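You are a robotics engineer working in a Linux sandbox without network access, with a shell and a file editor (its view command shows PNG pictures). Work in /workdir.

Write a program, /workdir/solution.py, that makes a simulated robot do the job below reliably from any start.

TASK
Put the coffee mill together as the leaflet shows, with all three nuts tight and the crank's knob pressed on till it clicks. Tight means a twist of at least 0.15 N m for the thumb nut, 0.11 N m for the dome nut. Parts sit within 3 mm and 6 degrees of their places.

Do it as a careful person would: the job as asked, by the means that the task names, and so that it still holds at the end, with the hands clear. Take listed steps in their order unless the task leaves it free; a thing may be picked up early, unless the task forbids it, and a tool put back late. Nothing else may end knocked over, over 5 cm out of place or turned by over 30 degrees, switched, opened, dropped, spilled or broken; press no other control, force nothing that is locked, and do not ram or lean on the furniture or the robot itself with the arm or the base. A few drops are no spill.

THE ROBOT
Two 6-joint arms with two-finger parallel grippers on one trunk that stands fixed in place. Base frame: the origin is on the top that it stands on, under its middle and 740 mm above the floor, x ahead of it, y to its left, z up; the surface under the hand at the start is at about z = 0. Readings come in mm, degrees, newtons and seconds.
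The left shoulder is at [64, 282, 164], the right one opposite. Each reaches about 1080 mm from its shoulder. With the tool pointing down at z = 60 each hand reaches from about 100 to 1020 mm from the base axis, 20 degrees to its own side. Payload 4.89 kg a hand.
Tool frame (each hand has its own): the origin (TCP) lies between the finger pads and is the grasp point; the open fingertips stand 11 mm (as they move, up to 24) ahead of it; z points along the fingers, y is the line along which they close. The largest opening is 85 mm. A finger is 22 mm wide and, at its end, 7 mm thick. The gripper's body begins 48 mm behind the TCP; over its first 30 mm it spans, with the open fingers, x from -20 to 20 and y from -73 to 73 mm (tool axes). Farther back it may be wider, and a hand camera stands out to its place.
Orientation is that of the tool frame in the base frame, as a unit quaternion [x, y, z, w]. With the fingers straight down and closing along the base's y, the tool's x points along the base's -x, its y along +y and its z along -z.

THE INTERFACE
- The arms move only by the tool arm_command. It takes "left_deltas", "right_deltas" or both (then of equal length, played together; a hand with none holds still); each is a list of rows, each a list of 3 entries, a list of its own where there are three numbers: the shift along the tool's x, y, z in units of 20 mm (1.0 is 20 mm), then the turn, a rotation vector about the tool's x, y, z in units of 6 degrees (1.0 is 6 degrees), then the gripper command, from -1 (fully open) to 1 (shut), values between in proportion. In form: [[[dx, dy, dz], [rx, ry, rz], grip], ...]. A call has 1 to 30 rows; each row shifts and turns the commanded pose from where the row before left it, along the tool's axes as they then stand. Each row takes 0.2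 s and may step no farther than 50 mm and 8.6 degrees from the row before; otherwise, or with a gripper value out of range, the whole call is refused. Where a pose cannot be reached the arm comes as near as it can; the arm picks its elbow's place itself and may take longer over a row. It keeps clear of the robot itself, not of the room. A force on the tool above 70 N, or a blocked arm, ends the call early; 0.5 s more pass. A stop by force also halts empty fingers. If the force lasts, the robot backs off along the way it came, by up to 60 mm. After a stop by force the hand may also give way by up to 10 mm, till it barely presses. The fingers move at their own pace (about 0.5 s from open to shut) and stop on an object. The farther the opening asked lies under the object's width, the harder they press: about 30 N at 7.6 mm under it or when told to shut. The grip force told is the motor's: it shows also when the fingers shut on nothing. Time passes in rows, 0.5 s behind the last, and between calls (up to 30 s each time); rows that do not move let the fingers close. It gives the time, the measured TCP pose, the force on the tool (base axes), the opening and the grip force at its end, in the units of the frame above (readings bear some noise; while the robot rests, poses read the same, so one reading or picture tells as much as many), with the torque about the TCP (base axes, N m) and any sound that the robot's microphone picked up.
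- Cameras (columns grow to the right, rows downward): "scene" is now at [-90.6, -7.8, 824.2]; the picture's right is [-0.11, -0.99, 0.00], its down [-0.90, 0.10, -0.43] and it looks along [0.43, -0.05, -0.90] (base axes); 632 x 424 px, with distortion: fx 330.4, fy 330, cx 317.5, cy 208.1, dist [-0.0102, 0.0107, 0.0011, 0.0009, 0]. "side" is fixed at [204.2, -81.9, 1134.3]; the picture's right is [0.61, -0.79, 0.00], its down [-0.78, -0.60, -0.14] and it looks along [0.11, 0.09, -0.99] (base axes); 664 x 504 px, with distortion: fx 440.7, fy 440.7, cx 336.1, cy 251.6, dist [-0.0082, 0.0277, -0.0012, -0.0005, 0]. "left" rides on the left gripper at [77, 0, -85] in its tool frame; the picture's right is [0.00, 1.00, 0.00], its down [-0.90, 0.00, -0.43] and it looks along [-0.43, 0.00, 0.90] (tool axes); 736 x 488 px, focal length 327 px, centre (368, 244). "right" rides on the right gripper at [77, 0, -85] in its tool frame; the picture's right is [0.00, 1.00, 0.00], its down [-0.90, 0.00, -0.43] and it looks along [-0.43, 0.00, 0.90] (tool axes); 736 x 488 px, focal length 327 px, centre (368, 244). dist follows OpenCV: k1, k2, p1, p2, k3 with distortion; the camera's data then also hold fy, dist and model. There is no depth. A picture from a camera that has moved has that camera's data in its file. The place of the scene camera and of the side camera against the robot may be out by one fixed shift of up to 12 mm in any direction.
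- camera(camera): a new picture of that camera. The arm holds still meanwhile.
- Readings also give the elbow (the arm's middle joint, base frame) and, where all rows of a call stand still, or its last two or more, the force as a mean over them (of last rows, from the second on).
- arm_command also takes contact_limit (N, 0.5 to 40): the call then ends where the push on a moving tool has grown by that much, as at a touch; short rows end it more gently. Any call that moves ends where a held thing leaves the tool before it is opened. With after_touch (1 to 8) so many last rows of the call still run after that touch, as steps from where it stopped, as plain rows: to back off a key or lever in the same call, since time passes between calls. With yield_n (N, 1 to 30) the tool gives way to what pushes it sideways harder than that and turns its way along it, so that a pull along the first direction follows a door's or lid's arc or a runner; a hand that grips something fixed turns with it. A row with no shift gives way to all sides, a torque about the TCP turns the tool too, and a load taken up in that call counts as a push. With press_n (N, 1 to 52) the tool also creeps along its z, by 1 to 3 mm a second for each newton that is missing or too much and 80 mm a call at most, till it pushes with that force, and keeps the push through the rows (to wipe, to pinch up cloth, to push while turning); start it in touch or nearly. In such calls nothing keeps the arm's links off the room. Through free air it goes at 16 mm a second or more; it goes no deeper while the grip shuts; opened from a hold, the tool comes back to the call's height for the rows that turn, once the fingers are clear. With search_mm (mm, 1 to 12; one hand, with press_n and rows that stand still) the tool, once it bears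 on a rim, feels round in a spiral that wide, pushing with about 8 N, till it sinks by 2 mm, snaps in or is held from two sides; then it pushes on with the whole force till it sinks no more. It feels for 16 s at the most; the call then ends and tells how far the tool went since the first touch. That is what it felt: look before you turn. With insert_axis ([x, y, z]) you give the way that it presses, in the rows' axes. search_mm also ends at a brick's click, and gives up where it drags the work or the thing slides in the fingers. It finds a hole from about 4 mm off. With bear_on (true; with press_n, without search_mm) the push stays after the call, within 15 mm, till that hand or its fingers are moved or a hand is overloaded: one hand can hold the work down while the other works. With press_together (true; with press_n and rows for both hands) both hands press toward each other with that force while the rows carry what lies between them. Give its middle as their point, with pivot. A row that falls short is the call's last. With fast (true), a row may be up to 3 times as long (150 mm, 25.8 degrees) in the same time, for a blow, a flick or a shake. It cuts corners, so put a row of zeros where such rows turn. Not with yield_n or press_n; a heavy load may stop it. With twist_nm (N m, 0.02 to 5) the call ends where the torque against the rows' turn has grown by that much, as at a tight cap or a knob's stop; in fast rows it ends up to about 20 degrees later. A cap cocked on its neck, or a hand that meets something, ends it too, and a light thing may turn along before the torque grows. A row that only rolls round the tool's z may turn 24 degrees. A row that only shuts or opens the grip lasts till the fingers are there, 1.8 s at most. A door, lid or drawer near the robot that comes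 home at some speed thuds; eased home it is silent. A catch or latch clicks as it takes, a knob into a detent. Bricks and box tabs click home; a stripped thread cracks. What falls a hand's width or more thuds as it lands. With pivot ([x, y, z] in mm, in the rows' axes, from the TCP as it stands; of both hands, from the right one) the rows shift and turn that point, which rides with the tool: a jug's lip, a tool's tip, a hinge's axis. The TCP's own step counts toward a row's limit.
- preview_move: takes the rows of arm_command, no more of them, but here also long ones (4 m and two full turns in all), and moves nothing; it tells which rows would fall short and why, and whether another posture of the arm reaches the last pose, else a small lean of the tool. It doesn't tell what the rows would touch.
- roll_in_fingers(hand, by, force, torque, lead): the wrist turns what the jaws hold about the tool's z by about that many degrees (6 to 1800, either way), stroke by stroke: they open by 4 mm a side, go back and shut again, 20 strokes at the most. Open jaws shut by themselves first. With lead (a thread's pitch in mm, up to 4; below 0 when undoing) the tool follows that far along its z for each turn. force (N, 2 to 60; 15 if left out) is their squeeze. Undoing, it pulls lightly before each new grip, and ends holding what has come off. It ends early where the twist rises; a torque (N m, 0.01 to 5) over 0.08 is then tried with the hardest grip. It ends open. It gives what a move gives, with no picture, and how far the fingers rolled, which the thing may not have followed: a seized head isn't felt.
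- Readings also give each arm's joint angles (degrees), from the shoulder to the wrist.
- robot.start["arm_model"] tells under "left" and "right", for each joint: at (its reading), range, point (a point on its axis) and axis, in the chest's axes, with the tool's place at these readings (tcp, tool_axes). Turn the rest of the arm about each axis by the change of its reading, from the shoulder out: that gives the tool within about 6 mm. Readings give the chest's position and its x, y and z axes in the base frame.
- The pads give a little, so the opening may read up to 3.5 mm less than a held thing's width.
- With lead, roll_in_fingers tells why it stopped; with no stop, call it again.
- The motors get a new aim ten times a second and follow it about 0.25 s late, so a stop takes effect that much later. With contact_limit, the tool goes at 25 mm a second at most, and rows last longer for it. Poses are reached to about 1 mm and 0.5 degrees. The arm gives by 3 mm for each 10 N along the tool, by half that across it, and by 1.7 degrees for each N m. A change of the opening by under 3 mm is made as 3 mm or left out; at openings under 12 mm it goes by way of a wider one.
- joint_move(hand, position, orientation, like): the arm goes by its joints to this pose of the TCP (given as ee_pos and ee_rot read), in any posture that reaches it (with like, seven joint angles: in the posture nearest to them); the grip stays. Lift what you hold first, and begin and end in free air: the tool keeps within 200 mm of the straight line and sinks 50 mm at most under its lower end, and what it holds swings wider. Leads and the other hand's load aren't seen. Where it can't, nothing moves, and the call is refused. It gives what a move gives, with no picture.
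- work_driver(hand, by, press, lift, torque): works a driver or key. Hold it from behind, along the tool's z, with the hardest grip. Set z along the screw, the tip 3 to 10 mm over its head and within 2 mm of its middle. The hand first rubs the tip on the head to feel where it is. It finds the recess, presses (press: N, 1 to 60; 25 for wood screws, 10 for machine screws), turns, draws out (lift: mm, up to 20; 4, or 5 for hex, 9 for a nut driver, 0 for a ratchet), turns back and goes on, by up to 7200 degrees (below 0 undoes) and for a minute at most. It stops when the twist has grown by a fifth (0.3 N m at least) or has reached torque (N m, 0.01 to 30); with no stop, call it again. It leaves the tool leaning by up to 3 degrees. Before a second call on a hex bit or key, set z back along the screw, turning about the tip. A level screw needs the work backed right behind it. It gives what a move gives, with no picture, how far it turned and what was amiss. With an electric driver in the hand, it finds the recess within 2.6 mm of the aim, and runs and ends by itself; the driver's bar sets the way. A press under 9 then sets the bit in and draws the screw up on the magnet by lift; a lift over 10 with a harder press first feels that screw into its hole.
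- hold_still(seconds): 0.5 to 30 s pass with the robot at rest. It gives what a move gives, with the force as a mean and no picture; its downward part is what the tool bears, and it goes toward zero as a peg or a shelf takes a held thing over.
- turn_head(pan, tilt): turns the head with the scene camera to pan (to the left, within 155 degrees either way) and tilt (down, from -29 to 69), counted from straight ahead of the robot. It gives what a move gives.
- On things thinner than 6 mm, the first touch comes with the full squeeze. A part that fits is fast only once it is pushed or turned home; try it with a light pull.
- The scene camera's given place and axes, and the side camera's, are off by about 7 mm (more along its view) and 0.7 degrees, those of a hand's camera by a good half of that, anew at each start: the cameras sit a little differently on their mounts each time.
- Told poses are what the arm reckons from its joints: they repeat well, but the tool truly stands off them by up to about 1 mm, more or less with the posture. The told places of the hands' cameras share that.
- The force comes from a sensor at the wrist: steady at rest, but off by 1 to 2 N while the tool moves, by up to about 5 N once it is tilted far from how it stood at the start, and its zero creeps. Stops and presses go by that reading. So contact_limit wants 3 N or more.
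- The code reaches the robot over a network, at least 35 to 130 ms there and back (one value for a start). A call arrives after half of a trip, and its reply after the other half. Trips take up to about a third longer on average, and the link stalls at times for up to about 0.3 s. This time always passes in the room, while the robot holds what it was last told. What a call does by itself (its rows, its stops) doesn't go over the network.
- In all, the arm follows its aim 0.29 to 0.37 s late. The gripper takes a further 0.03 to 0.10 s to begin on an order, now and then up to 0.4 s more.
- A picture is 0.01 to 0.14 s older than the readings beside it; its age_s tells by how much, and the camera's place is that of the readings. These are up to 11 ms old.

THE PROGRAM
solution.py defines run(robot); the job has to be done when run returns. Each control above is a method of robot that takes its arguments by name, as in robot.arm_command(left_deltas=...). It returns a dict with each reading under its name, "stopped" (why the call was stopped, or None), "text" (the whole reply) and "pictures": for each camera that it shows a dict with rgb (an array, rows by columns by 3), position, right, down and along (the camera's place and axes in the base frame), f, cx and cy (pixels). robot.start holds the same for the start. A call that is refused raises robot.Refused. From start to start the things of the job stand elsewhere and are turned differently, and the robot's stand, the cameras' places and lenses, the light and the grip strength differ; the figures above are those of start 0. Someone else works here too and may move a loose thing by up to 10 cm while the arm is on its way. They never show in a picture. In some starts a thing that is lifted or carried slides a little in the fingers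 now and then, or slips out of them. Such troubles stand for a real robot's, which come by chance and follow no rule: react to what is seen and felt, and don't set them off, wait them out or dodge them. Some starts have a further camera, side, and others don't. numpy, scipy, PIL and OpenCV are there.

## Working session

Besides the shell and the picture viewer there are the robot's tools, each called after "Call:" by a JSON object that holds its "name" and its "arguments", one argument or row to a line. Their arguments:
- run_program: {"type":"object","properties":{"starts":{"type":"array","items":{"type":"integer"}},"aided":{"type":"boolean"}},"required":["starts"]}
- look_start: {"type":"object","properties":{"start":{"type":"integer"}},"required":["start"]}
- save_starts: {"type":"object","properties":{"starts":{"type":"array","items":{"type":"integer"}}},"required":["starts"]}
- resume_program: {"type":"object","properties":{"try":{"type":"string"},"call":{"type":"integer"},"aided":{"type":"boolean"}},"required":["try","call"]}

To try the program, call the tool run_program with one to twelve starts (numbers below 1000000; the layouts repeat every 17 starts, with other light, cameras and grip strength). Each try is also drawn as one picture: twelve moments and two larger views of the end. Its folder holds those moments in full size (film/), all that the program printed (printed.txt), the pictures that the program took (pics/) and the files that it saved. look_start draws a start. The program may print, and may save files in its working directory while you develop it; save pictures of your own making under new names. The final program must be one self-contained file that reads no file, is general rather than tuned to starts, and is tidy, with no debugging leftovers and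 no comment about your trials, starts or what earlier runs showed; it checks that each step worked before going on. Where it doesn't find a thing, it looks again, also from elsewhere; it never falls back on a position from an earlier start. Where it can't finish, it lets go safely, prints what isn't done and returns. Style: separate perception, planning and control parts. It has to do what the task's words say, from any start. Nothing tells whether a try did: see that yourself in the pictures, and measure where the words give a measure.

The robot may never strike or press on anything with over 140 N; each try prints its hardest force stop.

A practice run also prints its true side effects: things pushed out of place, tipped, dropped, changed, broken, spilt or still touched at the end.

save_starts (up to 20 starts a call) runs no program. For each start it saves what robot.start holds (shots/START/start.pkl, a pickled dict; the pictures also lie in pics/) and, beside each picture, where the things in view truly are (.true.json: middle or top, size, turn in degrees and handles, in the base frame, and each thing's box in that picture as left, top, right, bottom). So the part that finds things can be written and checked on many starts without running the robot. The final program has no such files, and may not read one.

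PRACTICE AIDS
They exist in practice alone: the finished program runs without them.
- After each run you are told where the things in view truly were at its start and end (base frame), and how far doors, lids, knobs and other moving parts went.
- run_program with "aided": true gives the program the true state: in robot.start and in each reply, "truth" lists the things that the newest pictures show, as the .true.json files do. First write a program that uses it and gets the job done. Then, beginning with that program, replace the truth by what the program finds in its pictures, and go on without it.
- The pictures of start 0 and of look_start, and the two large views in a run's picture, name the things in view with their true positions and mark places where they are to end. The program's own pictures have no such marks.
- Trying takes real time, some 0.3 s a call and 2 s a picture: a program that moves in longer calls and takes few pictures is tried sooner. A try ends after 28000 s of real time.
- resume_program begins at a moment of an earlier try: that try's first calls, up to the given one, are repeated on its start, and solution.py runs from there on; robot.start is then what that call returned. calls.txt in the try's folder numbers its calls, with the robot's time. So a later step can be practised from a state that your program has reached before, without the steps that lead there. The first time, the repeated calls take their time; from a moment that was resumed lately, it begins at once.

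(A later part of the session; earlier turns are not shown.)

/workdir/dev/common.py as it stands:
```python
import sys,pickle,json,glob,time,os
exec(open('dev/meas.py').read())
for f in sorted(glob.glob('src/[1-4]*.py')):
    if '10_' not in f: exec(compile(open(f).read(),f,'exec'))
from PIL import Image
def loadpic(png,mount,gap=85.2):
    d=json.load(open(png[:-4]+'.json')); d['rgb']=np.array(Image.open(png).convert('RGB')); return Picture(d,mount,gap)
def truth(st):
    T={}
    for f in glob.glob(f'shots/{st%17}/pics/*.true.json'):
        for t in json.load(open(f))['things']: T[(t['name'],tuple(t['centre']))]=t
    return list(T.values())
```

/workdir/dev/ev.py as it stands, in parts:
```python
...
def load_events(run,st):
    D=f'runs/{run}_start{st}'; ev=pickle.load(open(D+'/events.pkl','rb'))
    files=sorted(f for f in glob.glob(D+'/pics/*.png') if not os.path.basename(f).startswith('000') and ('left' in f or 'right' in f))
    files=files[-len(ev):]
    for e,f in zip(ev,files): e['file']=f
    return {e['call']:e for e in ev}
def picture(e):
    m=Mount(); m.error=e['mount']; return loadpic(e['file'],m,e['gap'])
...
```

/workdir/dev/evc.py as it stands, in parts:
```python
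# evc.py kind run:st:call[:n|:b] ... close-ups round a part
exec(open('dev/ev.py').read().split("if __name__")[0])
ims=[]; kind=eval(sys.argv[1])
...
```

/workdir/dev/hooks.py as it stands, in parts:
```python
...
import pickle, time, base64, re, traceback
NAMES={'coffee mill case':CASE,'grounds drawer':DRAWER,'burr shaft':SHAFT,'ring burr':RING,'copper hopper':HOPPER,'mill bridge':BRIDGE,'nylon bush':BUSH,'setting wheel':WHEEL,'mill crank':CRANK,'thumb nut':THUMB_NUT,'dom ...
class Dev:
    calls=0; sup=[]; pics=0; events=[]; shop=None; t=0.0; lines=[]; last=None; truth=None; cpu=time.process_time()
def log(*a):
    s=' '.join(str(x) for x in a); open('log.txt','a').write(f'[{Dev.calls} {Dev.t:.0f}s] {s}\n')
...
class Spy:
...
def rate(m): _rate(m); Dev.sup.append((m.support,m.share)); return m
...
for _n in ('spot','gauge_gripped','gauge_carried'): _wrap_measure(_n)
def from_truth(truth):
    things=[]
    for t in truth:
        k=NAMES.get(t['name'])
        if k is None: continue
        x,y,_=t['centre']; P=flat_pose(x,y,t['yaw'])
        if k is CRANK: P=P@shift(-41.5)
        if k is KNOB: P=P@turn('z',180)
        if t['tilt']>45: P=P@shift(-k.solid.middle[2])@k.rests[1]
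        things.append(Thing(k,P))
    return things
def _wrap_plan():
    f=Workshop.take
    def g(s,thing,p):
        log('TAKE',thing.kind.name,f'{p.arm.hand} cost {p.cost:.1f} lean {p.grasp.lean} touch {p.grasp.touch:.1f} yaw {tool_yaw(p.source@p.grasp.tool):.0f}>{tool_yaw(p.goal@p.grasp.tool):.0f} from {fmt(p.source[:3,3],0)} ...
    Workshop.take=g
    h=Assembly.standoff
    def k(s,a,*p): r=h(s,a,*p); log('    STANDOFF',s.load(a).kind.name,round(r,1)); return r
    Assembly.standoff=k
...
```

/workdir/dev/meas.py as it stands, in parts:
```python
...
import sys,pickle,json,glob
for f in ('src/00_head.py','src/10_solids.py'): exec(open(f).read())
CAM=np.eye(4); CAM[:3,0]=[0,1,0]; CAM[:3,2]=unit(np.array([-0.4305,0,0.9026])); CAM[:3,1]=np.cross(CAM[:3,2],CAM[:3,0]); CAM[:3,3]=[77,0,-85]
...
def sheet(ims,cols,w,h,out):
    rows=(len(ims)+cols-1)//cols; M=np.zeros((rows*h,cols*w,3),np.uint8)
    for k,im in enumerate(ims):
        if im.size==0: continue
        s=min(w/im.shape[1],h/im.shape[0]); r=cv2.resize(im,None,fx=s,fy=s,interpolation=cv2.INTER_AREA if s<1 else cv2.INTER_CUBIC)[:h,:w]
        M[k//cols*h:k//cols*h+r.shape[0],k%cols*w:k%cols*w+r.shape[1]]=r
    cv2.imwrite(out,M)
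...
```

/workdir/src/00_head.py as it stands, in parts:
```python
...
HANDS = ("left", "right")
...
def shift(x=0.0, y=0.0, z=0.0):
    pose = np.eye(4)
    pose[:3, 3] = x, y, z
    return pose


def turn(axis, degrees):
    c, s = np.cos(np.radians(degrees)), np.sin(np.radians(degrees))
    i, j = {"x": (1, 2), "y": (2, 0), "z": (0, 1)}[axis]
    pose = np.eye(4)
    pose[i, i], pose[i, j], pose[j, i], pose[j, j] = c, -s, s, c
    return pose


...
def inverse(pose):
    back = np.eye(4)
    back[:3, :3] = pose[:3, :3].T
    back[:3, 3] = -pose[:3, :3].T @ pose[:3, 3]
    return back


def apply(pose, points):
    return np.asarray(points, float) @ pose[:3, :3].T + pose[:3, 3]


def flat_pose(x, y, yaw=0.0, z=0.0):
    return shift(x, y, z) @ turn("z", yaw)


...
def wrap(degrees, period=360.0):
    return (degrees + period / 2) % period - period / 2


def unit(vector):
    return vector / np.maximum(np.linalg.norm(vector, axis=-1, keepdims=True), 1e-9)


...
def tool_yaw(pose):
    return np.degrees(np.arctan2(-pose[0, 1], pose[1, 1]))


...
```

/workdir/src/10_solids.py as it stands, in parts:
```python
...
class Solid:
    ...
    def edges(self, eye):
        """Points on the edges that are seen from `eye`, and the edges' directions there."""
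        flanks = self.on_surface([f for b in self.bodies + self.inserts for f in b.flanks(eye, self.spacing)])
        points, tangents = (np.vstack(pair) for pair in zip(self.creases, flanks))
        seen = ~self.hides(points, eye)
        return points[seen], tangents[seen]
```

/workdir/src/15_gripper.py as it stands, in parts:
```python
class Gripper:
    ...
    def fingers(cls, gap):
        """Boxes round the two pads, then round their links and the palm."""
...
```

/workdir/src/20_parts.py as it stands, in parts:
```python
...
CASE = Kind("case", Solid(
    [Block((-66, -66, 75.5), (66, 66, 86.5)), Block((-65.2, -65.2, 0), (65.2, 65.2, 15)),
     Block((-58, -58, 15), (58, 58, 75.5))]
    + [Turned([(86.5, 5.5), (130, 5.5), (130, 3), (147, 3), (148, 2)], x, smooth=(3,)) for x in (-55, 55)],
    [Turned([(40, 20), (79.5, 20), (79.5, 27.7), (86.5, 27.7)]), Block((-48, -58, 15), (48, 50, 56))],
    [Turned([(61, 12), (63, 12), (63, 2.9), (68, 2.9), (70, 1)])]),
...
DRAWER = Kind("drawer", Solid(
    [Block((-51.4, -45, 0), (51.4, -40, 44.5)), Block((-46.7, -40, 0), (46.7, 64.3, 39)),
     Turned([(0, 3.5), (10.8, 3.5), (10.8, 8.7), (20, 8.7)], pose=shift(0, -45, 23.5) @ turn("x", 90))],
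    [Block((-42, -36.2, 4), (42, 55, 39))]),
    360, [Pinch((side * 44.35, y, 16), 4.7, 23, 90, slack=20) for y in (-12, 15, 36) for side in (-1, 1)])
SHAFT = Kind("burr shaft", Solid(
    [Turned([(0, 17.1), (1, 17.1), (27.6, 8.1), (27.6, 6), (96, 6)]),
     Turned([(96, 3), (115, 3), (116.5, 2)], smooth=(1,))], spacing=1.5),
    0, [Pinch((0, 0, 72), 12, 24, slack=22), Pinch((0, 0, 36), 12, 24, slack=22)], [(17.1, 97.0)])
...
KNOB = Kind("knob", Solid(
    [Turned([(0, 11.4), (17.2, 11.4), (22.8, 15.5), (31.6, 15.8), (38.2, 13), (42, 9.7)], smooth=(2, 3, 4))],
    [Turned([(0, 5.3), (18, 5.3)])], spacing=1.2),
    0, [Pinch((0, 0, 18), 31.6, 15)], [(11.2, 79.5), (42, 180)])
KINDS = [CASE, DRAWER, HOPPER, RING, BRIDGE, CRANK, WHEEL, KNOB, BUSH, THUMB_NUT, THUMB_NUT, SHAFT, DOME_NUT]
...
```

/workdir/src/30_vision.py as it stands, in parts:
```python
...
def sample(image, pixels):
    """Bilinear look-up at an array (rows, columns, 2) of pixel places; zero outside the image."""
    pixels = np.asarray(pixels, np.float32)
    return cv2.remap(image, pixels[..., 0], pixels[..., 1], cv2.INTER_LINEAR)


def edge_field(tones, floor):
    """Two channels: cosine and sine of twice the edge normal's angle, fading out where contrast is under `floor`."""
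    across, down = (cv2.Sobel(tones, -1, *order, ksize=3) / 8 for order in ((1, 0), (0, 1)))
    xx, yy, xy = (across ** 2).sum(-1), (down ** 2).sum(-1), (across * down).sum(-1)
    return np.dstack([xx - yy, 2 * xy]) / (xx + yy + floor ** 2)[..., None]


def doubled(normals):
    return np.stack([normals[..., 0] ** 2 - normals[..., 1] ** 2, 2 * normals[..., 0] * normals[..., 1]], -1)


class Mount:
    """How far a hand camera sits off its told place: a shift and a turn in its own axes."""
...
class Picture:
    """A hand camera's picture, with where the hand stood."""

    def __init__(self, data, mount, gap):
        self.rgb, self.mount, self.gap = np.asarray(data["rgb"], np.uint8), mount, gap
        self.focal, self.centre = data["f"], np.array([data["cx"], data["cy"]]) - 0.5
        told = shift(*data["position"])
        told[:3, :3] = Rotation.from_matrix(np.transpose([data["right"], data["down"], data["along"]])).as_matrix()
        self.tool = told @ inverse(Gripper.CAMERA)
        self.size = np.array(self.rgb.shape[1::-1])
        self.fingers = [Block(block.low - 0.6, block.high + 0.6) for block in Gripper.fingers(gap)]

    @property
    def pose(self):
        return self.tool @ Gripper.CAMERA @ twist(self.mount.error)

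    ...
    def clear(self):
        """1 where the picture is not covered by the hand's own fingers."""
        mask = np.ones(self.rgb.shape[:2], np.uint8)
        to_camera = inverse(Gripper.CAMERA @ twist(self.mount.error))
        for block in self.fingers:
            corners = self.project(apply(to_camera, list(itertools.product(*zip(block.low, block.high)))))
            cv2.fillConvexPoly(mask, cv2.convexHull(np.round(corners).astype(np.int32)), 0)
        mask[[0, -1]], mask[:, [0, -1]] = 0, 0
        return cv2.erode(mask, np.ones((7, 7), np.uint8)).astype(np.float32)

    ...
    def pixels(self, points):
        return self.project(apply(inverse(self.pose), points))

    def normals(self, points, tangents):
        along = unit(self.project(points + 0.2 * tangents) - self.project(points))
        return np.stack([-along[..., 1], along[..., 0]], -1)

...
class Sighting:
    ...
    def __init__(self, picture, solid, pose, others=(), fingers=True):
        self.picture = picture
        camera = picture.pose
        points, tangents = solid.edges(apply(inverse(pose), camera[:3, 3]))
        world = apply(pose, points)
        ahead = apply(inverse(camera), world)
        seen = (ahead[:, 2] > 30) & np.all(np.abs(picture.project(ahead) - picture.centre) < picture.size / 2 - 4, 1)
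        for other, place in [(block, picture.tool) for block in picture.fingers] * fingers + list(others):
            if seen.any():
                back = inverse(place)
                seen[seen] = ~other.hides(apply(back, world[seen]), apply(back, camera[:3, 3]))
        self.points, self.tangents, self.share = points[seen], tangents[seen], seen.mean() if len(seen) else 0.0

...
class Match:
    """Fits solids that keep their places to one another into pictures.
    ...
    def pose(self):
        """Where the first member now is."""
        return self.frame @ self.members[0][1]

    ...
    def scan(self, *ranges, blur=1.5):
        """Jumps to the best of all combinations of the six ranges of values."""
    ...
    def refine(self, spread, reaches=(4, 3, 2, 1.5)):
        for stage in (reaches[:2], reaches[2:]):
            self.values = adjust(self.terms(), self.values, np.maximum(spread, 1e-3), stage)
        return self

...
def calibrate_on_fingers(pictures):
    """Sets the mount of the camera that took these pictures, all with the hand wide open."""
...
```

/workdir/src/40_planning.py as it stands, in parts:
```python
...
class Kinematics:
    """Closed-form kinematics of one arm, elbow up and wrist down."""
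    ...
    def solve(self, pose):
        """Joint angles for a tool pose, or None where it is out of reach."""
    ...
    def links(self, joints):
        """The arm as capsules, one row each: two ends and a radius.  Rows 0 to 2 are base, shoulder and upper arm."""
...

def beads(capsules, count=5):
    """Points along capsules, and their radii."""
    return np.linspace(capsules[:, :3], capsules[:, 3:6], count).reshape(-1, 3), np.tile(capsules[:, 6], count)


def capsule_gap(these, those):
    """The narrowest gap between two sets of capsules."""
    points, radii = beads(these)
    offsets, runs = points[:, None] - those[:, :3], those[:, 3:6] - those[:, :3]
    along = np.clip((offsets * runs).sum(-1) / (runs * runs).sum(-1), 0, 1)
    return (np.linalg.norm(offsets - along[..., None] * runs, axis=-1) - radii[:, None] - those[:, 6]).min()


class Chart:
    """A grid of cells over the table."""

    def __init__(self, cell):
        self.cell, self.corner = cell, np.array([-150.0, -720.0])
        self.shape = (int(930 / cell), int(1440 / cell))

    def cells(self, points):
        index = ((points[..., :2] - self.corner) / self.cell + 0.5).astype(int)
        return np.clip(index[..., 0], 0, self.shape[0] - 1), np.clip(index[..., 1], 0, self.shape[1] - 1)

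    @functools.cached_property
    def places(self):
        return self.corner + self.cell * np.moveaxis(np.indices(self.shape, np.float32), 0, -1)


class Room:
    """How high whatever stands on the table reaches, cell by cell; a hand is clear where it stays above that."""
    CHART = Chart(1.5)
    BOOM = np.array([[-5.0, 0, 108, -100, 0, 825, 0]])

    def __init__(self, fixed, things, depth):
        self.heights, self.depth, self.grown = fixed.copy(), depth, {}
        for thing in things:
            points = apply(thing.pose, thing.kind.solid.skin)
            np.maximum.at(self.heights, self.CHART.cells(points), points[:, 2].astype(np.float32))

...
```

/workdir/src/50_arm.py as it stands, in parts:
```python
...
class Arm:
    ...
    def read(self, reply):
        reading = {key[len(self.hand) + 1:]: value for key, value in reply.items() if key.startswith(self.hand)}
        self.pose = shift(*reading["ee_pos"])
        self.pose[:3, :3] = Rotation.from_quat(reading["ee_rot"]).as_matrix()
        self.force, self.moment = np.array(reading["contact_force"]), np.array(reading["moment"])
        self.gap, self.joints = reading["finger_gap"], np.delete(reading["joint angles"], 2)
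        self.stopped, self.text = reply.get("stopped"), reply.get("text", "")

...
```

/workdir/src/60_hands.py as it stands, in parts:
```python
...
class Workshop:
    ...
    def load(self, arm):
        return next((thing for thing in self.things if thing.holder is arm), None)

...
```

View /workdir/v/a.png

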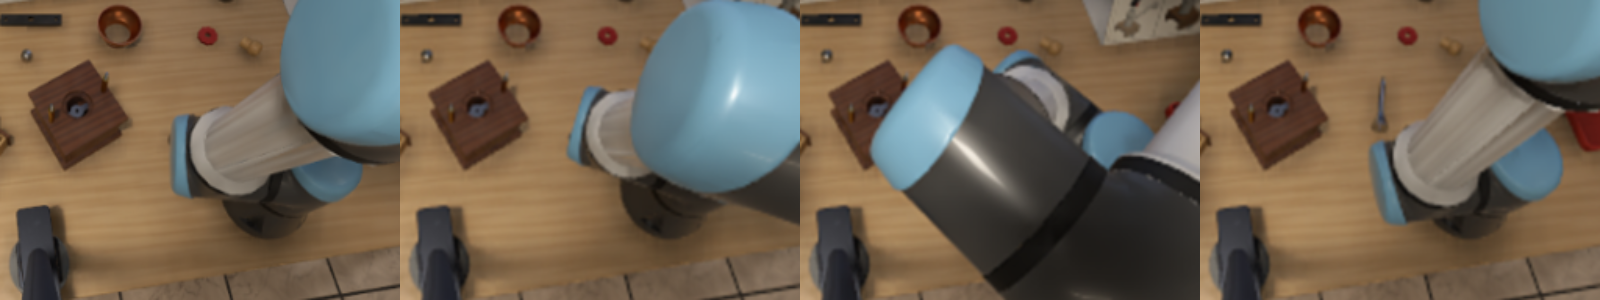

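```bash
cd /workdir && python3 - <<'EOF'
def sub(f,a,b):
    s=open(f).read(); assert s.count(a)==1,(f,a,s.count(a)); open(f,'w').write(s.replace(a,b))
# beads move to the geometry part
s=open('src/40_planning.py').read()
a=s.index('def beads('); b=s.index('def capsule_gap'); s=s[:a]+s[b:]
a=s.index('class Chart:'); b=s.index('class Room:'); s=s[:a]+s[b:]
s=s.replace('CHART = Chart(1.5)','CHART = Chart(1.5, (-150, -720), (780, 720))')
open('src/40_planning.py','w').write(s)
s=open('src/10_solids.py').read()
s=s.rstrip('\n')+'''


def beads(capsules, count=5):
    """Points along capsules (rows of two ends and a radius), and their radii."""
    return np.linspace(capsules[:, :3], capsules[:, 3:6], count).reshape(-1, 3), np.tile(capsules[:, 6], count)


class Limbs:
    """Capsules that stand between a camera and the table."""

    def __init__(self, capsules):
        self.centres, self.radii = beads(capsules, 12)

    def hides(self, points, eye):
        offsets = self.centres - eye
        along = unit(points - eye) @ offsets.T
        return ((along > 0) & ((offsets ** 2).sum(axis=1) - along ** 2 < (self.radii + 10) ** 2)).any(axis=-1)


class Chart:
    """A grid of cells over a rectangle of the table."""

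    def __init__(self, cell, low, high):
        self.cell, self.corner = cell, np.array(low, float)
        self.shape = tuple(((high - self.corner) / cell).astype(int))

    def cells(self, points):
        index = ((points[..., :2] - self.corner) / self.cell + 0.5).astype(int)
        return np.clip(index[..., 0], 0, self.shape[0] - 1), np.clip(index[..., 1], 0, self.shape[1] - 1)

    @functools.cached_property
    def places(self):
        return self.corner + self.cell * np.moveaxis(np.indices(self.shape, np.float32), 0, -1)
'''
open('src/10_solids.py','w').write(s)
sub('src/30_vision.py','''    """A hand camera's picture, with where the hand stood."""

    def __init__(self, data, mount, gap):
        self.rgb, self.mount, self.gap = np.asarray(data["rgb"], np.uint8), mount, gap
''','''    """A hand camera's picture, with where the hand stood; `limbs` are the parts of the robot that it may show."""

    def __init__(self, data, mount, gap, limbs=None):
        self.rgb, self.mount, self.gap, self.limbs = np.asarray(data["rgb"], np.uint8), mount, gap, limbs
''')
sub('src/30_vision.py','''        """1 where the picture is not covered by the hand's own fingers."""
        mask = np.ones(self.rgb.shape[:2], np.uint8)
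''','''        """1 where the picture is not covered by the robot."""
        mask = np.ones(self.rgb.shape[:2], np.uint8)
        if self.limbs:
            coarse = np.moveaxis(np.mgrid[2:self.size[0]:4, 2:self.size[1]:4], 0, -1).transpose(1, 0, 2)
            rays = np.dstack([coarse - self.centre, np.full(coarse.shape[:2], self.focal)])
            mask -= cv2.resize(self.limbs.hides(apply(self.pose, rays), self.pose[:3, 3]).astype(np.uint8), self.size)
''')
sub('src/30_vision.py','''    def normals(self, points, tangents):
''','''    def laid(self, image, chart, height):
        """An image of this picture's size, as it falls on a level plane over the chart."""
        plane = inverse(self.pose)[:3] @ shift(*chart.corner, height) @ np.diag([chart.cell] * 3 + [1])[:, [1, 0, 3]]
        lens = np.array([[self.focal, 0, self.centre[0]], [0, self.focal, self.centre[1]], [0, 0, 1]])
        return cv2.warpPerspective(image, lens @ plane, chart.shape[::-1], flags=cv2.INTER_LINEAR | cv2.WARP_INVERSE_MAP)

    def normals(self, points, tangents):
''')
sub('src/30_vision.py','''        for other, place in [(block, picture.tool) for block in picture.fingers] * fingers + list(others):
''','''        limbs = [(picture.limbs, np.eye(4))] if picture.limbs else []
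        for other, place in [(block, picture.tool) for block in picture.fingers] * fingers + limbs + list(others):
''')
EOF
cat > dev/sv.py <<'EOF'
# survey data of a run: pictures with limbs, truth poses
__name__='m'
exec(open('dev/ev.py').read())
exec(open('dev/hooks.py').read().split('class Dev')[0]); _h=open('dev/hooks.py').read(); exec(_h[_h.index('def from_truth'):_h.index('def _wrap_plan')])
MAST=np.array([[0,0,0,0,0,20,48],[-45,0,80,45,0,80,36],[-5,0,108,-100,0,825,30.]])
def survey_data(run,st,n=10,calibrated=True):
    E=list(load_events(run,st).values()); start=pickle.load(open(f'shots/{st%17}/start.pkl','rb'))
    kin={h:Kinematics(start,h) for h in HANDS}; mounts={h:Mount() for h in HANDS}; P=[]
    for e in E[:n+6]:
        p=loadpic(e['file'],mounts[e['hand']],e['gap']); tools=dict(zip(HANDS,e['tools'])); tools[e['hand']]=p.tool; p.hand=e['hand']
        caps=[MAST]
        for h in HANDS:
            q=kin[h].solve(tools[h]); caps.append(kin[h].links(q)[:6 if h==e['hand'] else None])
        p.limbs=Limbs(np.vstack(caps)); P.append(p)
    for h in HANDS:
        if calibrated: mounts[h].error=[e['mount'] for e in E[:n+6] if e['hand']==h][-1]
        else: calibrate_on_fingers([p for p in P[:n] if p.hand==h])
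    T={}
    for e in E[:n+6]:
        for t in e['truth'] or []:
            key=[k for k in T if k[0]==t['name'] and (t['name']!='thumb nut' and t['name'] in NAMES or np.linalg.norm(np.subtract(k[1],t['centre']))<20)]
            T[key[0] if key else (t['name'],tuple(t['centre']))]=t
    return P[:n],P[n:],list(T.values())
EOF
cat > /tmp/t1.py <<'EOF'
exec(open('dev/sv.py').read())
chart=Chart(2.0,(-50,-720),(780,720)); rows=[]
for st in (19,24):
    P,C,T=survey_data('014',st)
    A=np.array([p.laid(p.rgb,chart,0) for p in P],float); W=np.array([p.laid(p.clear,chart,0) for p in P])>0.9
    A[~W]=np.nan; med=np.nan_to_num(np.nanmedian(A,0)).astype(np.uint8)
    F=sum(edge_field(p.laid(p.tones,chart,10),0.04)*(p.laid(p.clear,chart,10)>0.9)[...,None] for p in P)/(W.sum(0)+0.5)[...,None]
    rows.append(np.hstack([med[::-1,::-1,::-1],np.dstack([np.clip(np.linalg.norm(F,axis=2)*300,0,255).astype(np.uint8)[::-1,::-1]]*3)]))
    if st==19: sheet([(p.rgb*(0.35+0.65*p.clear[...,None]))[...,::-1].astype(np.uint8) for p in P[:6]],3,552,366,'v/b.png')
cv2.imwrite('v/a.png',np.vstack(rows))
EOF
python3 /tmp/t1.py 2>&1 | tail -5
```

```text
/tmp/t1.py:6: RuntimeWarning: All-NaN slice encountered
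  A[~W]=np.nan; med=np.nan_to_num(np.nanmedian(A,0)).astype(np.uint8)
```

View /workdir/v/a.png

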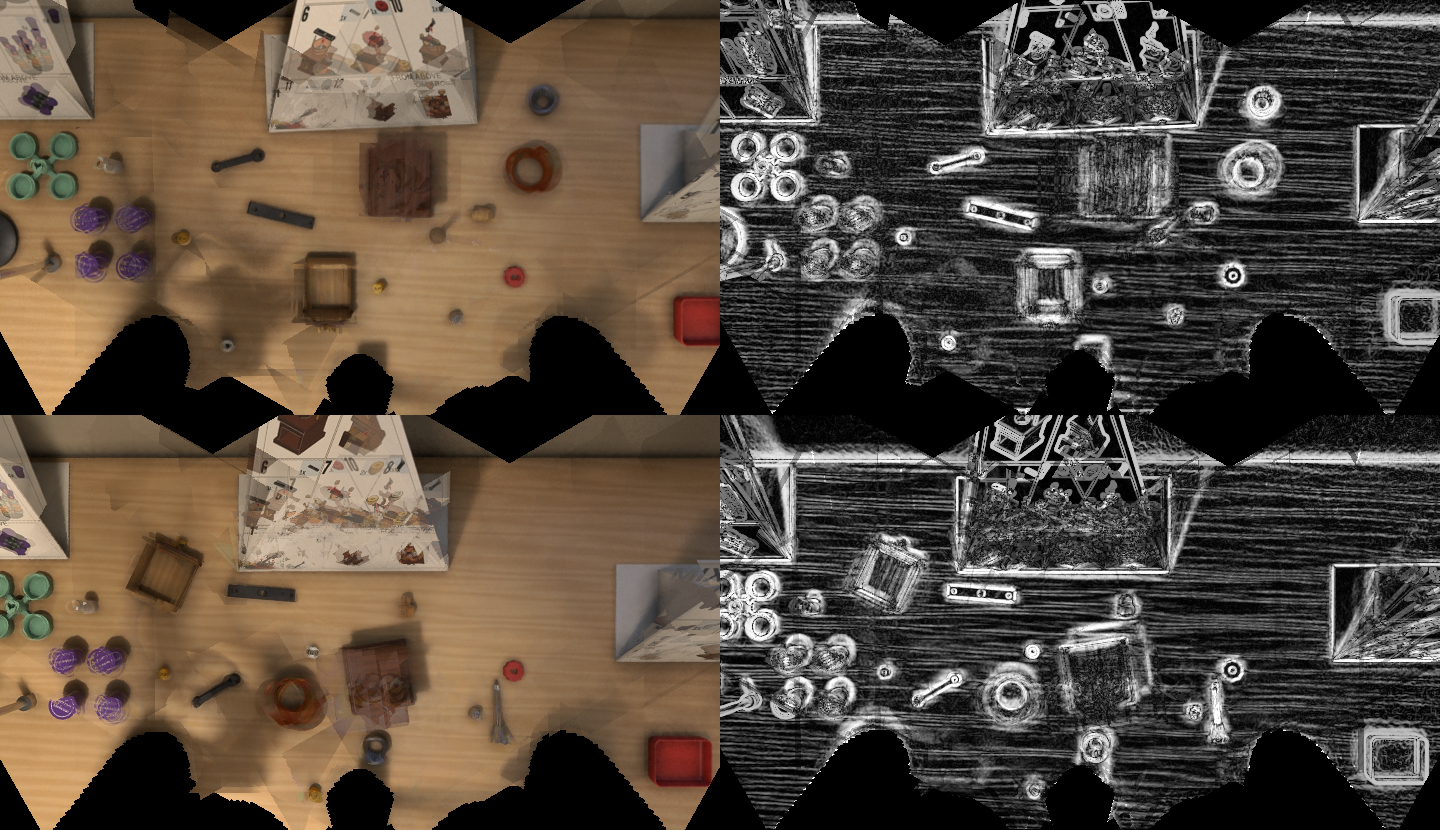

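View /workdir/v/b.png

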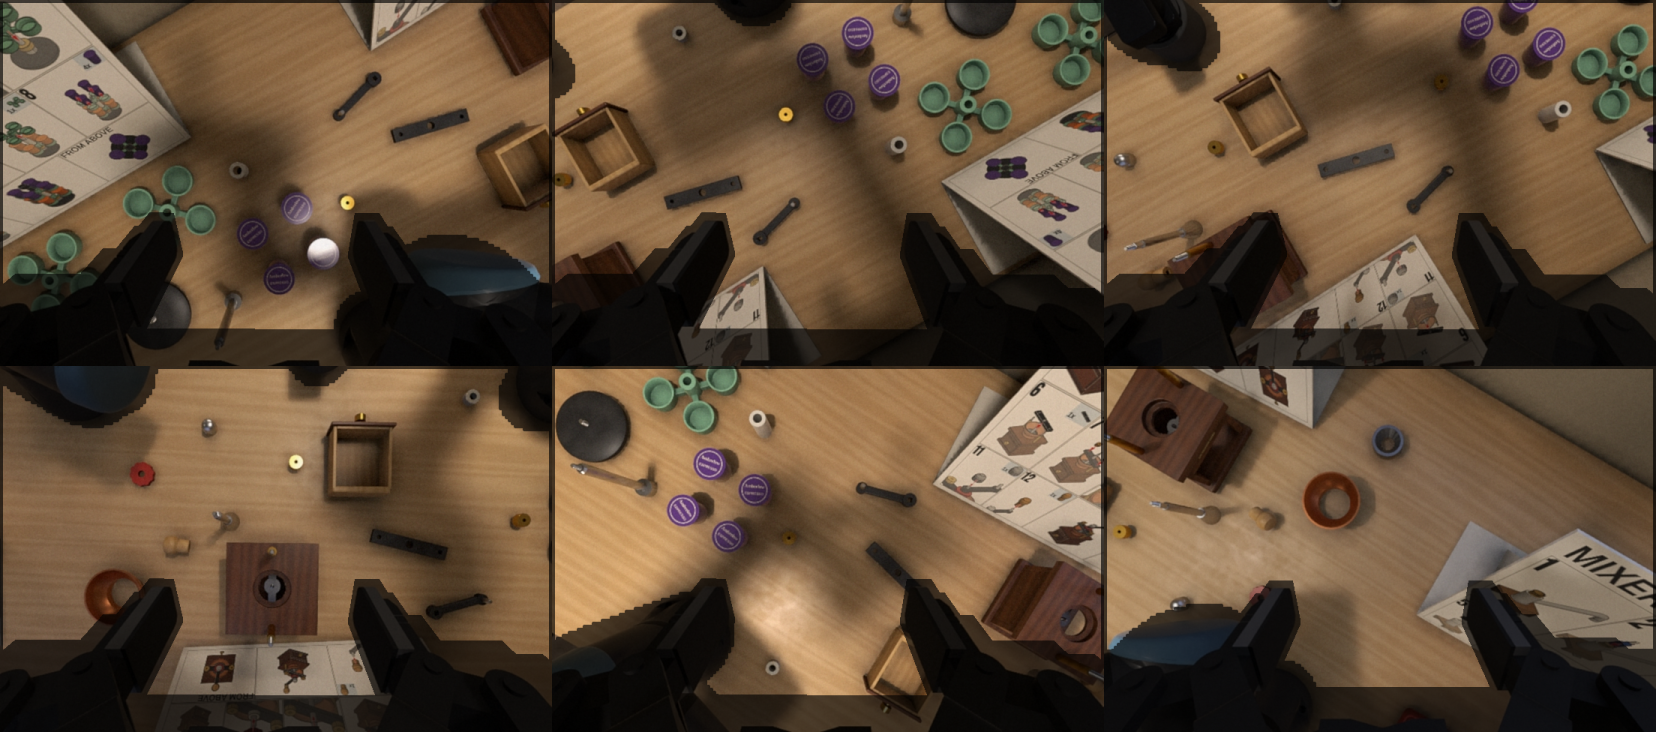

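```bash
cd /workdir && cat > src/35_search.py <<'EOF'


class Overview:
    """Pictures laid over one another on level planes over a rectangle of the table."""
    RIM = 48

    def __init__(self, pictures, low, high):
        self.pictures, self.chart, self.layers = pictures, Chart(2.0, low, high), {}
        self.wide = Chart(2.0, np.subtract(low, 2 * self.RIM), np.add(high, 2 * self.RIM + 2))

    def layer(self, height):
        """The two channels of the mean edge field at this height."""
        if height not in self.layers:
            masks = [picture.laid(picture.clear, self.wide, height)[..., None] > 0.99 for picture in self.pictures]
            field = sum(edge_field(picture.laid(picture.tones, self.wide, height), 0.06) * mask
                        for picture, mask in zip(self.pictures, masks))
            self.layers[height] = cv2.split(cv2.GaussianBlur(np.float32(field / (sum(masks) + 0.7)), (0, 0), 0.7))
        return self.layers[height]

    def response(self, points, tangents):
        """For each cell, how well the pictures' edges run along these edges if they are put there."""
        total, (rows, columns) = np.zeros(self.chart.shape, np.float32), self.chart.shape
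        weights = doubled(unit(tangents[:, :2]) * [1, -1]) / len(points)
        for (i, j), z, pair in zip(np.round(points[:, :2] / 2).astype(int) + self.RIM, points[:, 2], weights):
            for plane, weight in zip(self.layer(5 * round(z / 5)), pair):
                cv2.scaleAdd(plane[i:i + rows, j:j + columns], weight, total, total)
        return total

    def likely_places(self, kind, rest, count):
        """The places where the part's view from above fits best, as (response, level frame at its middle, pose)."""
        rest = shift(*-apply(rest, kind.solid.middle)[:2]) @ rest
        points, tangents = kind.solid.edges(apply(inverse(rest), (0, 0, 5000)))
        few = np.random.default_rng(0).permutation(len(points))[:90]
        points, tangents = apply(rest, points[few]), tangents[few] @ rest[:3, :3].T
        step = min(20.0, 230 / np.linalg.norm(points[:, :2], axis=1).max())
        yaws = np.arange(0, kind.period or 360, step) if kind.period or abs(rest[2, 2]) < 0.95 else [0.0]
        responses = np.array([self.response(apply(turn("z", yaw), points), apply(turn("z", yaw), tangents))
                              for yaw in yaws])
        best = responses.max(axis=0)
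        peaks = np.argwhere(best == cv2.dilate(best, np.ones((13, 13), np.uint8)))
        for i, j in sorted(map(tuple, peaks), key=lambda peak: -best[peak])[:count]:
            frame = flat_pose(*self.chart.places[i, j], yaws[responses[:, i, j].argmax()])
            yield best[i, j], frame, frame @ rest


def tint(solid, pose, pictures, others):
    """A solid's colour against the table round it: logarithmic lightness, redness and blueness."""
    skin = apply(pose, solid.skin[::len(solid.skin) // 150])
    middle, angles = skin.mean(axis=0) * [1, 1, 0], np.linspace(0, 2 * np.pi, 40)
    radius = np.linalg.norm((skin - middle)[:, :2], axis=1).max() + 14
    ring = middle + radius * np.c_[np.cos(angles), np.sin(angles), 0 * angles]
    differences = []
    for picture in pictures:
        colours, eye = [], picture.pose[:3, 3]
        for points, covers in ((0.85 * skin + 0.15 * skin.mean(axis=0), others), (ring, others + [(solid, pose)])):
            seen = sample(picture.clear, picture.pixels(points)[None])[0] > 0.99
            for cover, place in covers:
                seen &= ~cover.hides(apply(inverse(place), points), apply(inverse(place), eye))
            if seen.mean() > 0.5:
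                colours.append(np.median(sample(picture.tones, picture.pixels(points[seen])[None])[0], axis=0))
        differences += [colours[0] - colours[1]] if len(colours) == 2 else []
    red, green, blue = np.median(differences, axis=0) if differences else np.zeros(3)
    return np.array([green, red - green, blue - green])
EOF
cat > /tmp/t2.py <<'EOF'
exec(open('dev/sv.py').read())
out=[]
for st in map(int,sys.argv[1:]):
    P,C,T=survey_data('014',st); things=from_truth(T); t0=time.time()
    O=Overview(P,(0,-570),(640,570)); big=[(t.kind.solid,t.pose) for t in things if t.kind in(CASE,DRAWER)]
    for kind in dict.fromkeys(KINDS):
        tr=[t for t in things if t.kind is kind]
        for ri,rest in enumerate(kind.rests if kind in (KNOB,SHAFT) else kind.rests[:1]):
            for rank,(resp,frame,pose) in enumerate(O.likely_places(kind,rest,6)):
                oth=[b for b in big if b[0] is not kind.solid]
                turns=bool(kind.period) or abs(rest[2,2])<.95; span=np.arange(-3,3.1,1.)
                m=Match([(kind.solid,pose)],frame,P,oth).scan(span,span,0,0,0,np.linspace(-6,6,5) if turns else 0).refine((2,2,.1,0,0,2*turns)).rate()
                mid=apply(m.pose,kind.solid.middle); near=min(things,key=lambda t:np.linalg.norm((apply(t.pose,t.kind.solid.middle)-mid)[:2]))
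                d=np.linalg.norm((apply(near.pose,near.kind.solid.middle)-mid)[:2]); ok=near.kind is kind and d<8 and abs(near.pose[2,2]-rest[2,2])<.3
                out.append(dict(st=st,kind=kind.name,rest=ri,rank=rank,resp=resp,sup=m.support,ok=ok,near=near.kind.name if d<45 else str(mid[:2].round()),d=d,tint=tint(kind.solid,m.pose,P,oth),dyaw=wrap(tool_yaw(m.pose)-tool_yaw(near.pose))))
    print(st,round(time.time()-t0),flush=True)
pickle.dump(out,open(f'/tmp/det_{sys.argv[1]}.pkl','wb'))
EOF
export OMP_NUM_THREADS=1; (python3 /tmp/t2.py 17 18 19 20 21 22 > /tmp/o1.txt 2>&1 & python3 /tmp/t2.py 23 24 25 26 27 28; wait; cat /tmp/o1.txt) | tail -20
cat > /tmp/t3.py <<'EOF'
import pickle,glob,numpy as np
D=sum([pickle.load(open(f,'rb')) for f in glob.glob('/tmp/det_*.pkl')],[])
for k in dict.fromkeys((d['kind'],d['rest']) for d in D):
    A=[d for d in D if (d['kind'],d['rest'])==k]; G=[d for d in A if d['ok']]; B=sorted([d for d in A if not d['ok']],key=lambda d:-d['sup'])
    print('==',k,len(G),end=' ')
    if G:
        t=np.array([d['tint'] for d in G]); print('rank',[d['rank'] for d in G if d['rank']],'resp %.2f-%.2f'%(min(d['resp'] for d in G),max(d['resp'] for d in G)),'sup %.2f-%.2f'%(min(d['sup'] for d in G),max(d['sup'] for d in G)),'d %.1f'%max(d['d'] for d in G),'tint',t.min(0).round(2),t.max(0).round(2), [int(d['dyaw']) for d in G if abs(d['dyaw'])>8] if k[0] in('case','drawer','crank') or k[1] else '')
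    seen=set()
    for d in B:
        key=d['near'] if d['near'][0]!='[' else 'x%d'%len(seen)
        if key in seen or len(seen)>2: continue
        seen.add(key); print('      bad',d['st'],d['near'],'d %.0f resp %.2f sup %.2f'%(d['d'],d['resp'],d['sup']),d['tint'].round(2))
EOF
python3 /tmp/t3.py
```

```text
23 31
24 25
25 26
26 28
27 28
28 28
17 31
18 25
19 28
20 27
21 28
22 29
== ('case', 0) 12 rank [] resp 0.28-0.35 sup 0.62-0.74 d 1.7 tint [-0.61  0.03  0.1 ] [-0.39  0.12  0.14] [-90, -179, -179, -179]
      bad 22 case d 43 resp 0.12 sup 0.25 [-0.52  0.06  0.08]
      bad 25 [543.  87.] d 204 resp 0.11 sup 0.23 [ 0.25 -0.13  0.21]
      bad 17 [289. -34.] d 54 resp 0.12 sup 0.22 [-0.52  0.06  0.1 ]
== ('drawer', 0) 12 rank [1, 1, 1, 1] resp 0.26-0.39 sup 0.56-0.77 d 7.7 tint [-0.6  -0.02 -0.05] [-0.33  0.07  0.04] []
      bad 23 drawer d 30 resp 0.37 sup 0.57 [-0.52  0.05 -0.08]
      bad 21 [ 294. -134.] d 65 resp 0.20 sup 0.35 [-0.64 -0.05  0.07]
      bad 17 case d 19 resp 0.22 sup 0.34 [0. 0. 0.]
== ('hopper', 0) 12 rank [] resp 0.65-0.74 sup 0.82-0.90 d 1.9 tint [-0.81  0.24 -0.18] [-0.59  0.38 -0.05] 
      bad 20 [ 163. -559.] d 339 resp 0.26 sup 0.43 [-0.68  0.58  0.13]
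      bad 22 [ 73. -20.] d 137 resp 0.21 sup 0.42 [-0.44  0.02  0.05]
      bad 18 [ 74. -25.] d 106 resp 0.21 sup 0.41 [-0.47  0.    0.02]
== ('ring burr', 0) 12 rank [] resp 0.44-0.60 sup 0.71-0.87 d 4.5 tint [-0.65 -0.15  0.14] [-0.44 -0.08  0.24] 
      bad 22 [484. 534.] d 271 resp 0.45 sup 0.70 [ 0.03 -0.37  0.12]
      bad 22 [407. 535.] d 285 resp 0.46 sup 0.68 [ 0.03 -0.39  0.13]
      bad 21 [484. 535.] d 288 resp 0.44 sup 0.66 [ 0.03 -0.38  0.1 ]
== ('bridge', 0) 12 rank [] resp 0.49-0.63 sup 0.63-0.87 d 5.0 tint [-0.79 -0.17  0.21] [-0.62 -0.12  0.26] 
      bad 17 [307.   5.] d 53 resp 0.26 sup 0.70 [0. 0. 0.]
      bad 27 [246. -88.] d 81 resp 0.41 sup 0.54 [-0.59 -0.05  0.05]
      bad 17 [340. -17.] d 90 resp 0.34 sup 0.51 [-0.56 -0.04  0.05]
== ('crank', 0) 12 rank [] resp 0.29-0.43 sup 0.58-0.76 d 4.1 tint [-0.78 -0.16  0.17] [-0.5  -0.09  0.25] []
      bad 17 [309.  15.] d 55 resp 0.21 sup 0.64 [0. 0. 0.]
      bad 27 [225. -81.] d 58 resp 0.25 sup 0.52 [0. 0. 0.]
      bad 28 [324. 105.] d 56 resp 0.25 sup 0.50 [-0.79 -0.    0.06]
== ('setting wheel', 0) 12 rank [] resp 0.48-0.58 sup 0.71-0.83 d 1.5 tint [-0.72  0.48  0.13] [-0.51  0.61  0.17] 
      bad 22 [485. 538.] d 275 resp 0.40 sup 0.60 [ 0.11 -0.38  0.11]
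      bad 22 [407. 538.] d 288 resp 0.40 sup 0.59 [ 0.11 -0.39  0.12]
      bad 21 [488. 538.] d 292 resp 0.39 sup 0.58 [ 0.11 -0.37  0.12]
== ('knob', 0) 0       bad 22 [448. 440.] d 182 resp 0.47 sup 0.57 [ 0.07 -0.11  0.18]
      bad 19 [443. 487.] d 193 resp 0.50 sup 0.57 [ 0.15 -0.08  0.12]
      bad 27 [443. 484.] d 254 resp 0.47 sup 0.57 [ 0.07 -0.08  0.13]
== ('knob', 1) 3 rank [5, 3, 2] resp 0.27-0.31 sup 0.44-0.50 d 1.3 tint [-0.18  0.03 -0.1 ] [-0.11  0.06 -0.1 ] []
      bad 17 [232. 556.] d 190 resp 0.34 sup 0.44 [-0.85  0.02  0.12]
      bad 24 [231. 556.] d 169 resp 0.33 sup 0.43 [-0.8   0.03  0.12]
      bad 21 [482. 538.] d 290 resp 0.28 sup 0.37 [ 0.08 -0.36  0.11]
== ('knob', 2) 0       bad 22 [444. 436.] d 180 resp 0.37 sup 0.61 [ 0.05 -0.1   0.16]
      bad 26 [443. 486.] d 157 resp 0.35 sup 0.61 [-0.04 -0.06  0.17]
      bad 27 [446. 486.] d 255 resp 0.34 sup 0.61 [ 0.03 -0.1   0.16]
== ('bush', 0) 12 rank [] resp 0.49-0.61 sup 0.66-0.87 d 4.0 tint [ 0.17 -0.15  0.15] [ 0.27 -0.11  0.21] 
      bad 26 thumb nut d 1 resp 0.48 sup 0.67 [-0.16  0.05 -0.4 ]
      bad 23 crank d 42 resp 0.46 sup 0.61 [-0.72 -0.13  0.2 ]
      bad 19 ring burr d 2 resp 0.38 sup 0.57 [-0.11  0.    0.02]
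== ('thumb nut', 0) 24 rank [3, 1, 2, 1, 1, 2, 1, 2, 1, 2, 1, 1, 2, 1, 2, 1, 2] resp 0.36-0.49 sup 0.62-0.82 d 4.0 tint [-0.41 -0.11 -0.41] [ 0.26  0.08 -0.25] 
      bad 22 bush d 2 resp 0.48 sup 0.73 [ 0.22 -0.13  0.19]
      bad 27 crank d 40 resp 0.40 sup 0.70 [-0.66 -0.14  0.21]
      bad 23 dome nut d 2 resp 0.32 sup 0.63 [-0.31 -0.07  0.15]
== ('burr shaft', 0) 10 rank [4, 1, 4, 1, 5] resp 0.19-0.32 sup 0.49-0.69 d 4.4 tint [-0.38 -0.02 -0.05] [-0.26  0.03  0.06] 
      bad 24 thumb nut d 4 resp 0.22 sup 0.38 [ 0.03  0.   -0.02]
      bad 28 dome nut d 2 resp 0.26 sup 0.28 [-0.09 -0.03  0.05]
      bad 24 crank d 40 resp 0.21 sup 0.27 [-0.53 -0.07  0.18]
== ('burr shaft', 1) 1 rank [3] resp 0.24-0.24 sup 0.42-0.42 d 0.4 tint [-0.3  -0.11  0.13] [-0.3  -0.11  0.13] [72]
      bad 18 [324.  78.] d 51 resp 0.28 sup 0.46 [-0.7  -0.01 -0.  ]
      bad 28 drawer d 40 resp 0.29 sup 0.46 [-0.55  0.   -0.02]
      bad 22 [101. 230.] d 47 resp 0.23 sup 0.45 [0. 0. 0.]
== ('dome nut', 0) 7 rank [4, 4, 3, 5, 4, 4, 5] resp 0.34-0.40 sup 0.50-0.75 d 1.5 tint [-0.41 -0.07  0.06] [-0.23  0.01  0.14] 
      bad 24 thumb nut d 3 resp 0.39 sup 0.76 [-0.23  0.06 -0.32]
      bad 22 bush d 2 resp 0.51 sup 0.69 [ 0.22 -0.11  0.17]
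      bad 22 crank d 39 resp 0.46 sup 0.62 [-0.59 -0.13  0.2 ]
```

```bash
cd /workdir && python3 - <<'EOF'
import pickle,glob,numpy as np
D=sum([pickle.load(open(f,'rb')) for f in glob.glob('/tmp/det_*.pkl')],[])
print([(d['st'],d['kind'],round(d['d'],1)) for d in D if d['ok'] and d['d']>2.2])
EOF
cat > /tmp/t1.py <<'EOF'
exec(open('dev/sv.py').read())
chart=Chart(2.0,(-50,-720),(780,720)); rows=[]; inner=Chart(8.0,(100,-450),(450,450))
for st in (19,20,23):
    P,C,T=survey_data('014',st); num=0; den=0; ims=[]
    for p in P:
        rgb=cv2.GaussianBlur(p.rgb.astype(np.float32),(0,0),1.2)+3; ch=np.log(rgb[...,[0,2]]/rgb[...,1:2]); p.ch=ch
    ref={h:np.median(np.vstack([p.laid(p.ch,inner,0)[p.laid(p.clear,inner,0)>.99] for p in P if p.hand==h]),0) for h in HANDS}; print(ref)
    for p in P:
        d=p.ch-ref[p.hand]; p.d=d
        bare=(np.abs(d[...,0])<0.11)&(np.abs(d[...,1])<0.14)
        m=p.laid(p.clear,chart,0)>.99; num=num+m*p.laid(bare.astype(np.float32),chart,0); den=den+m
    A=np.array([p.laid(p.d,chart,0) for p in P],float); W=np.array([p.laid(p.clear,chart,0) for p in P])>0.9
    A[~W]=np.nan; med=np.nan_to_num(np.nanmedian(A,0))
    rows.append(np.hstack([np.clip(128+400*np.dstack([med[...,1],0*num,med[...,0]]),0,255)[::-1,::-1],np.dstack([(num/(den+.01)*255)[::-1,::-1]]*3)]).astype(np.uint8))
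cv2.imwrite('v/a.png',np.vstack(rows))
EOF
python3 /tmp/t1.py 2>&1 | grep -v -i "warn\|nan"
```

```text
[(19, 'drawer', np.float64(7.7)), (20, 'drawer', np.float64(4.5)), (20, 'ring burr', np.float64(4.5)), (20, 'bridge', np.float64(5.0)), (20, 'crank', np.float64(4.1)), (20, 'bush', np.float64(4.0)), (20, 'thumb nut', np.float64(4.0)), (20, 'thumb nut', np.float64(3.8)), (20, 'burr shaft', np.float64(4.4))]
{'left': array([ 0.2686498 , -0.37161434], dtype=float32), 'right': array([ 0.2305629 , -0.32252085], dtype=float32)}
{'left': array([ 0.16403906, -0.30230293], dtype=float32), 'right': array([ 0.1795401 , -0.29310694], dtype=float32)}
{'left': array([ 0.19864167, -0.33951765], dtype=float32), 'right': array([ 0.18555081, -0.30409554], dtype=float32)}
```

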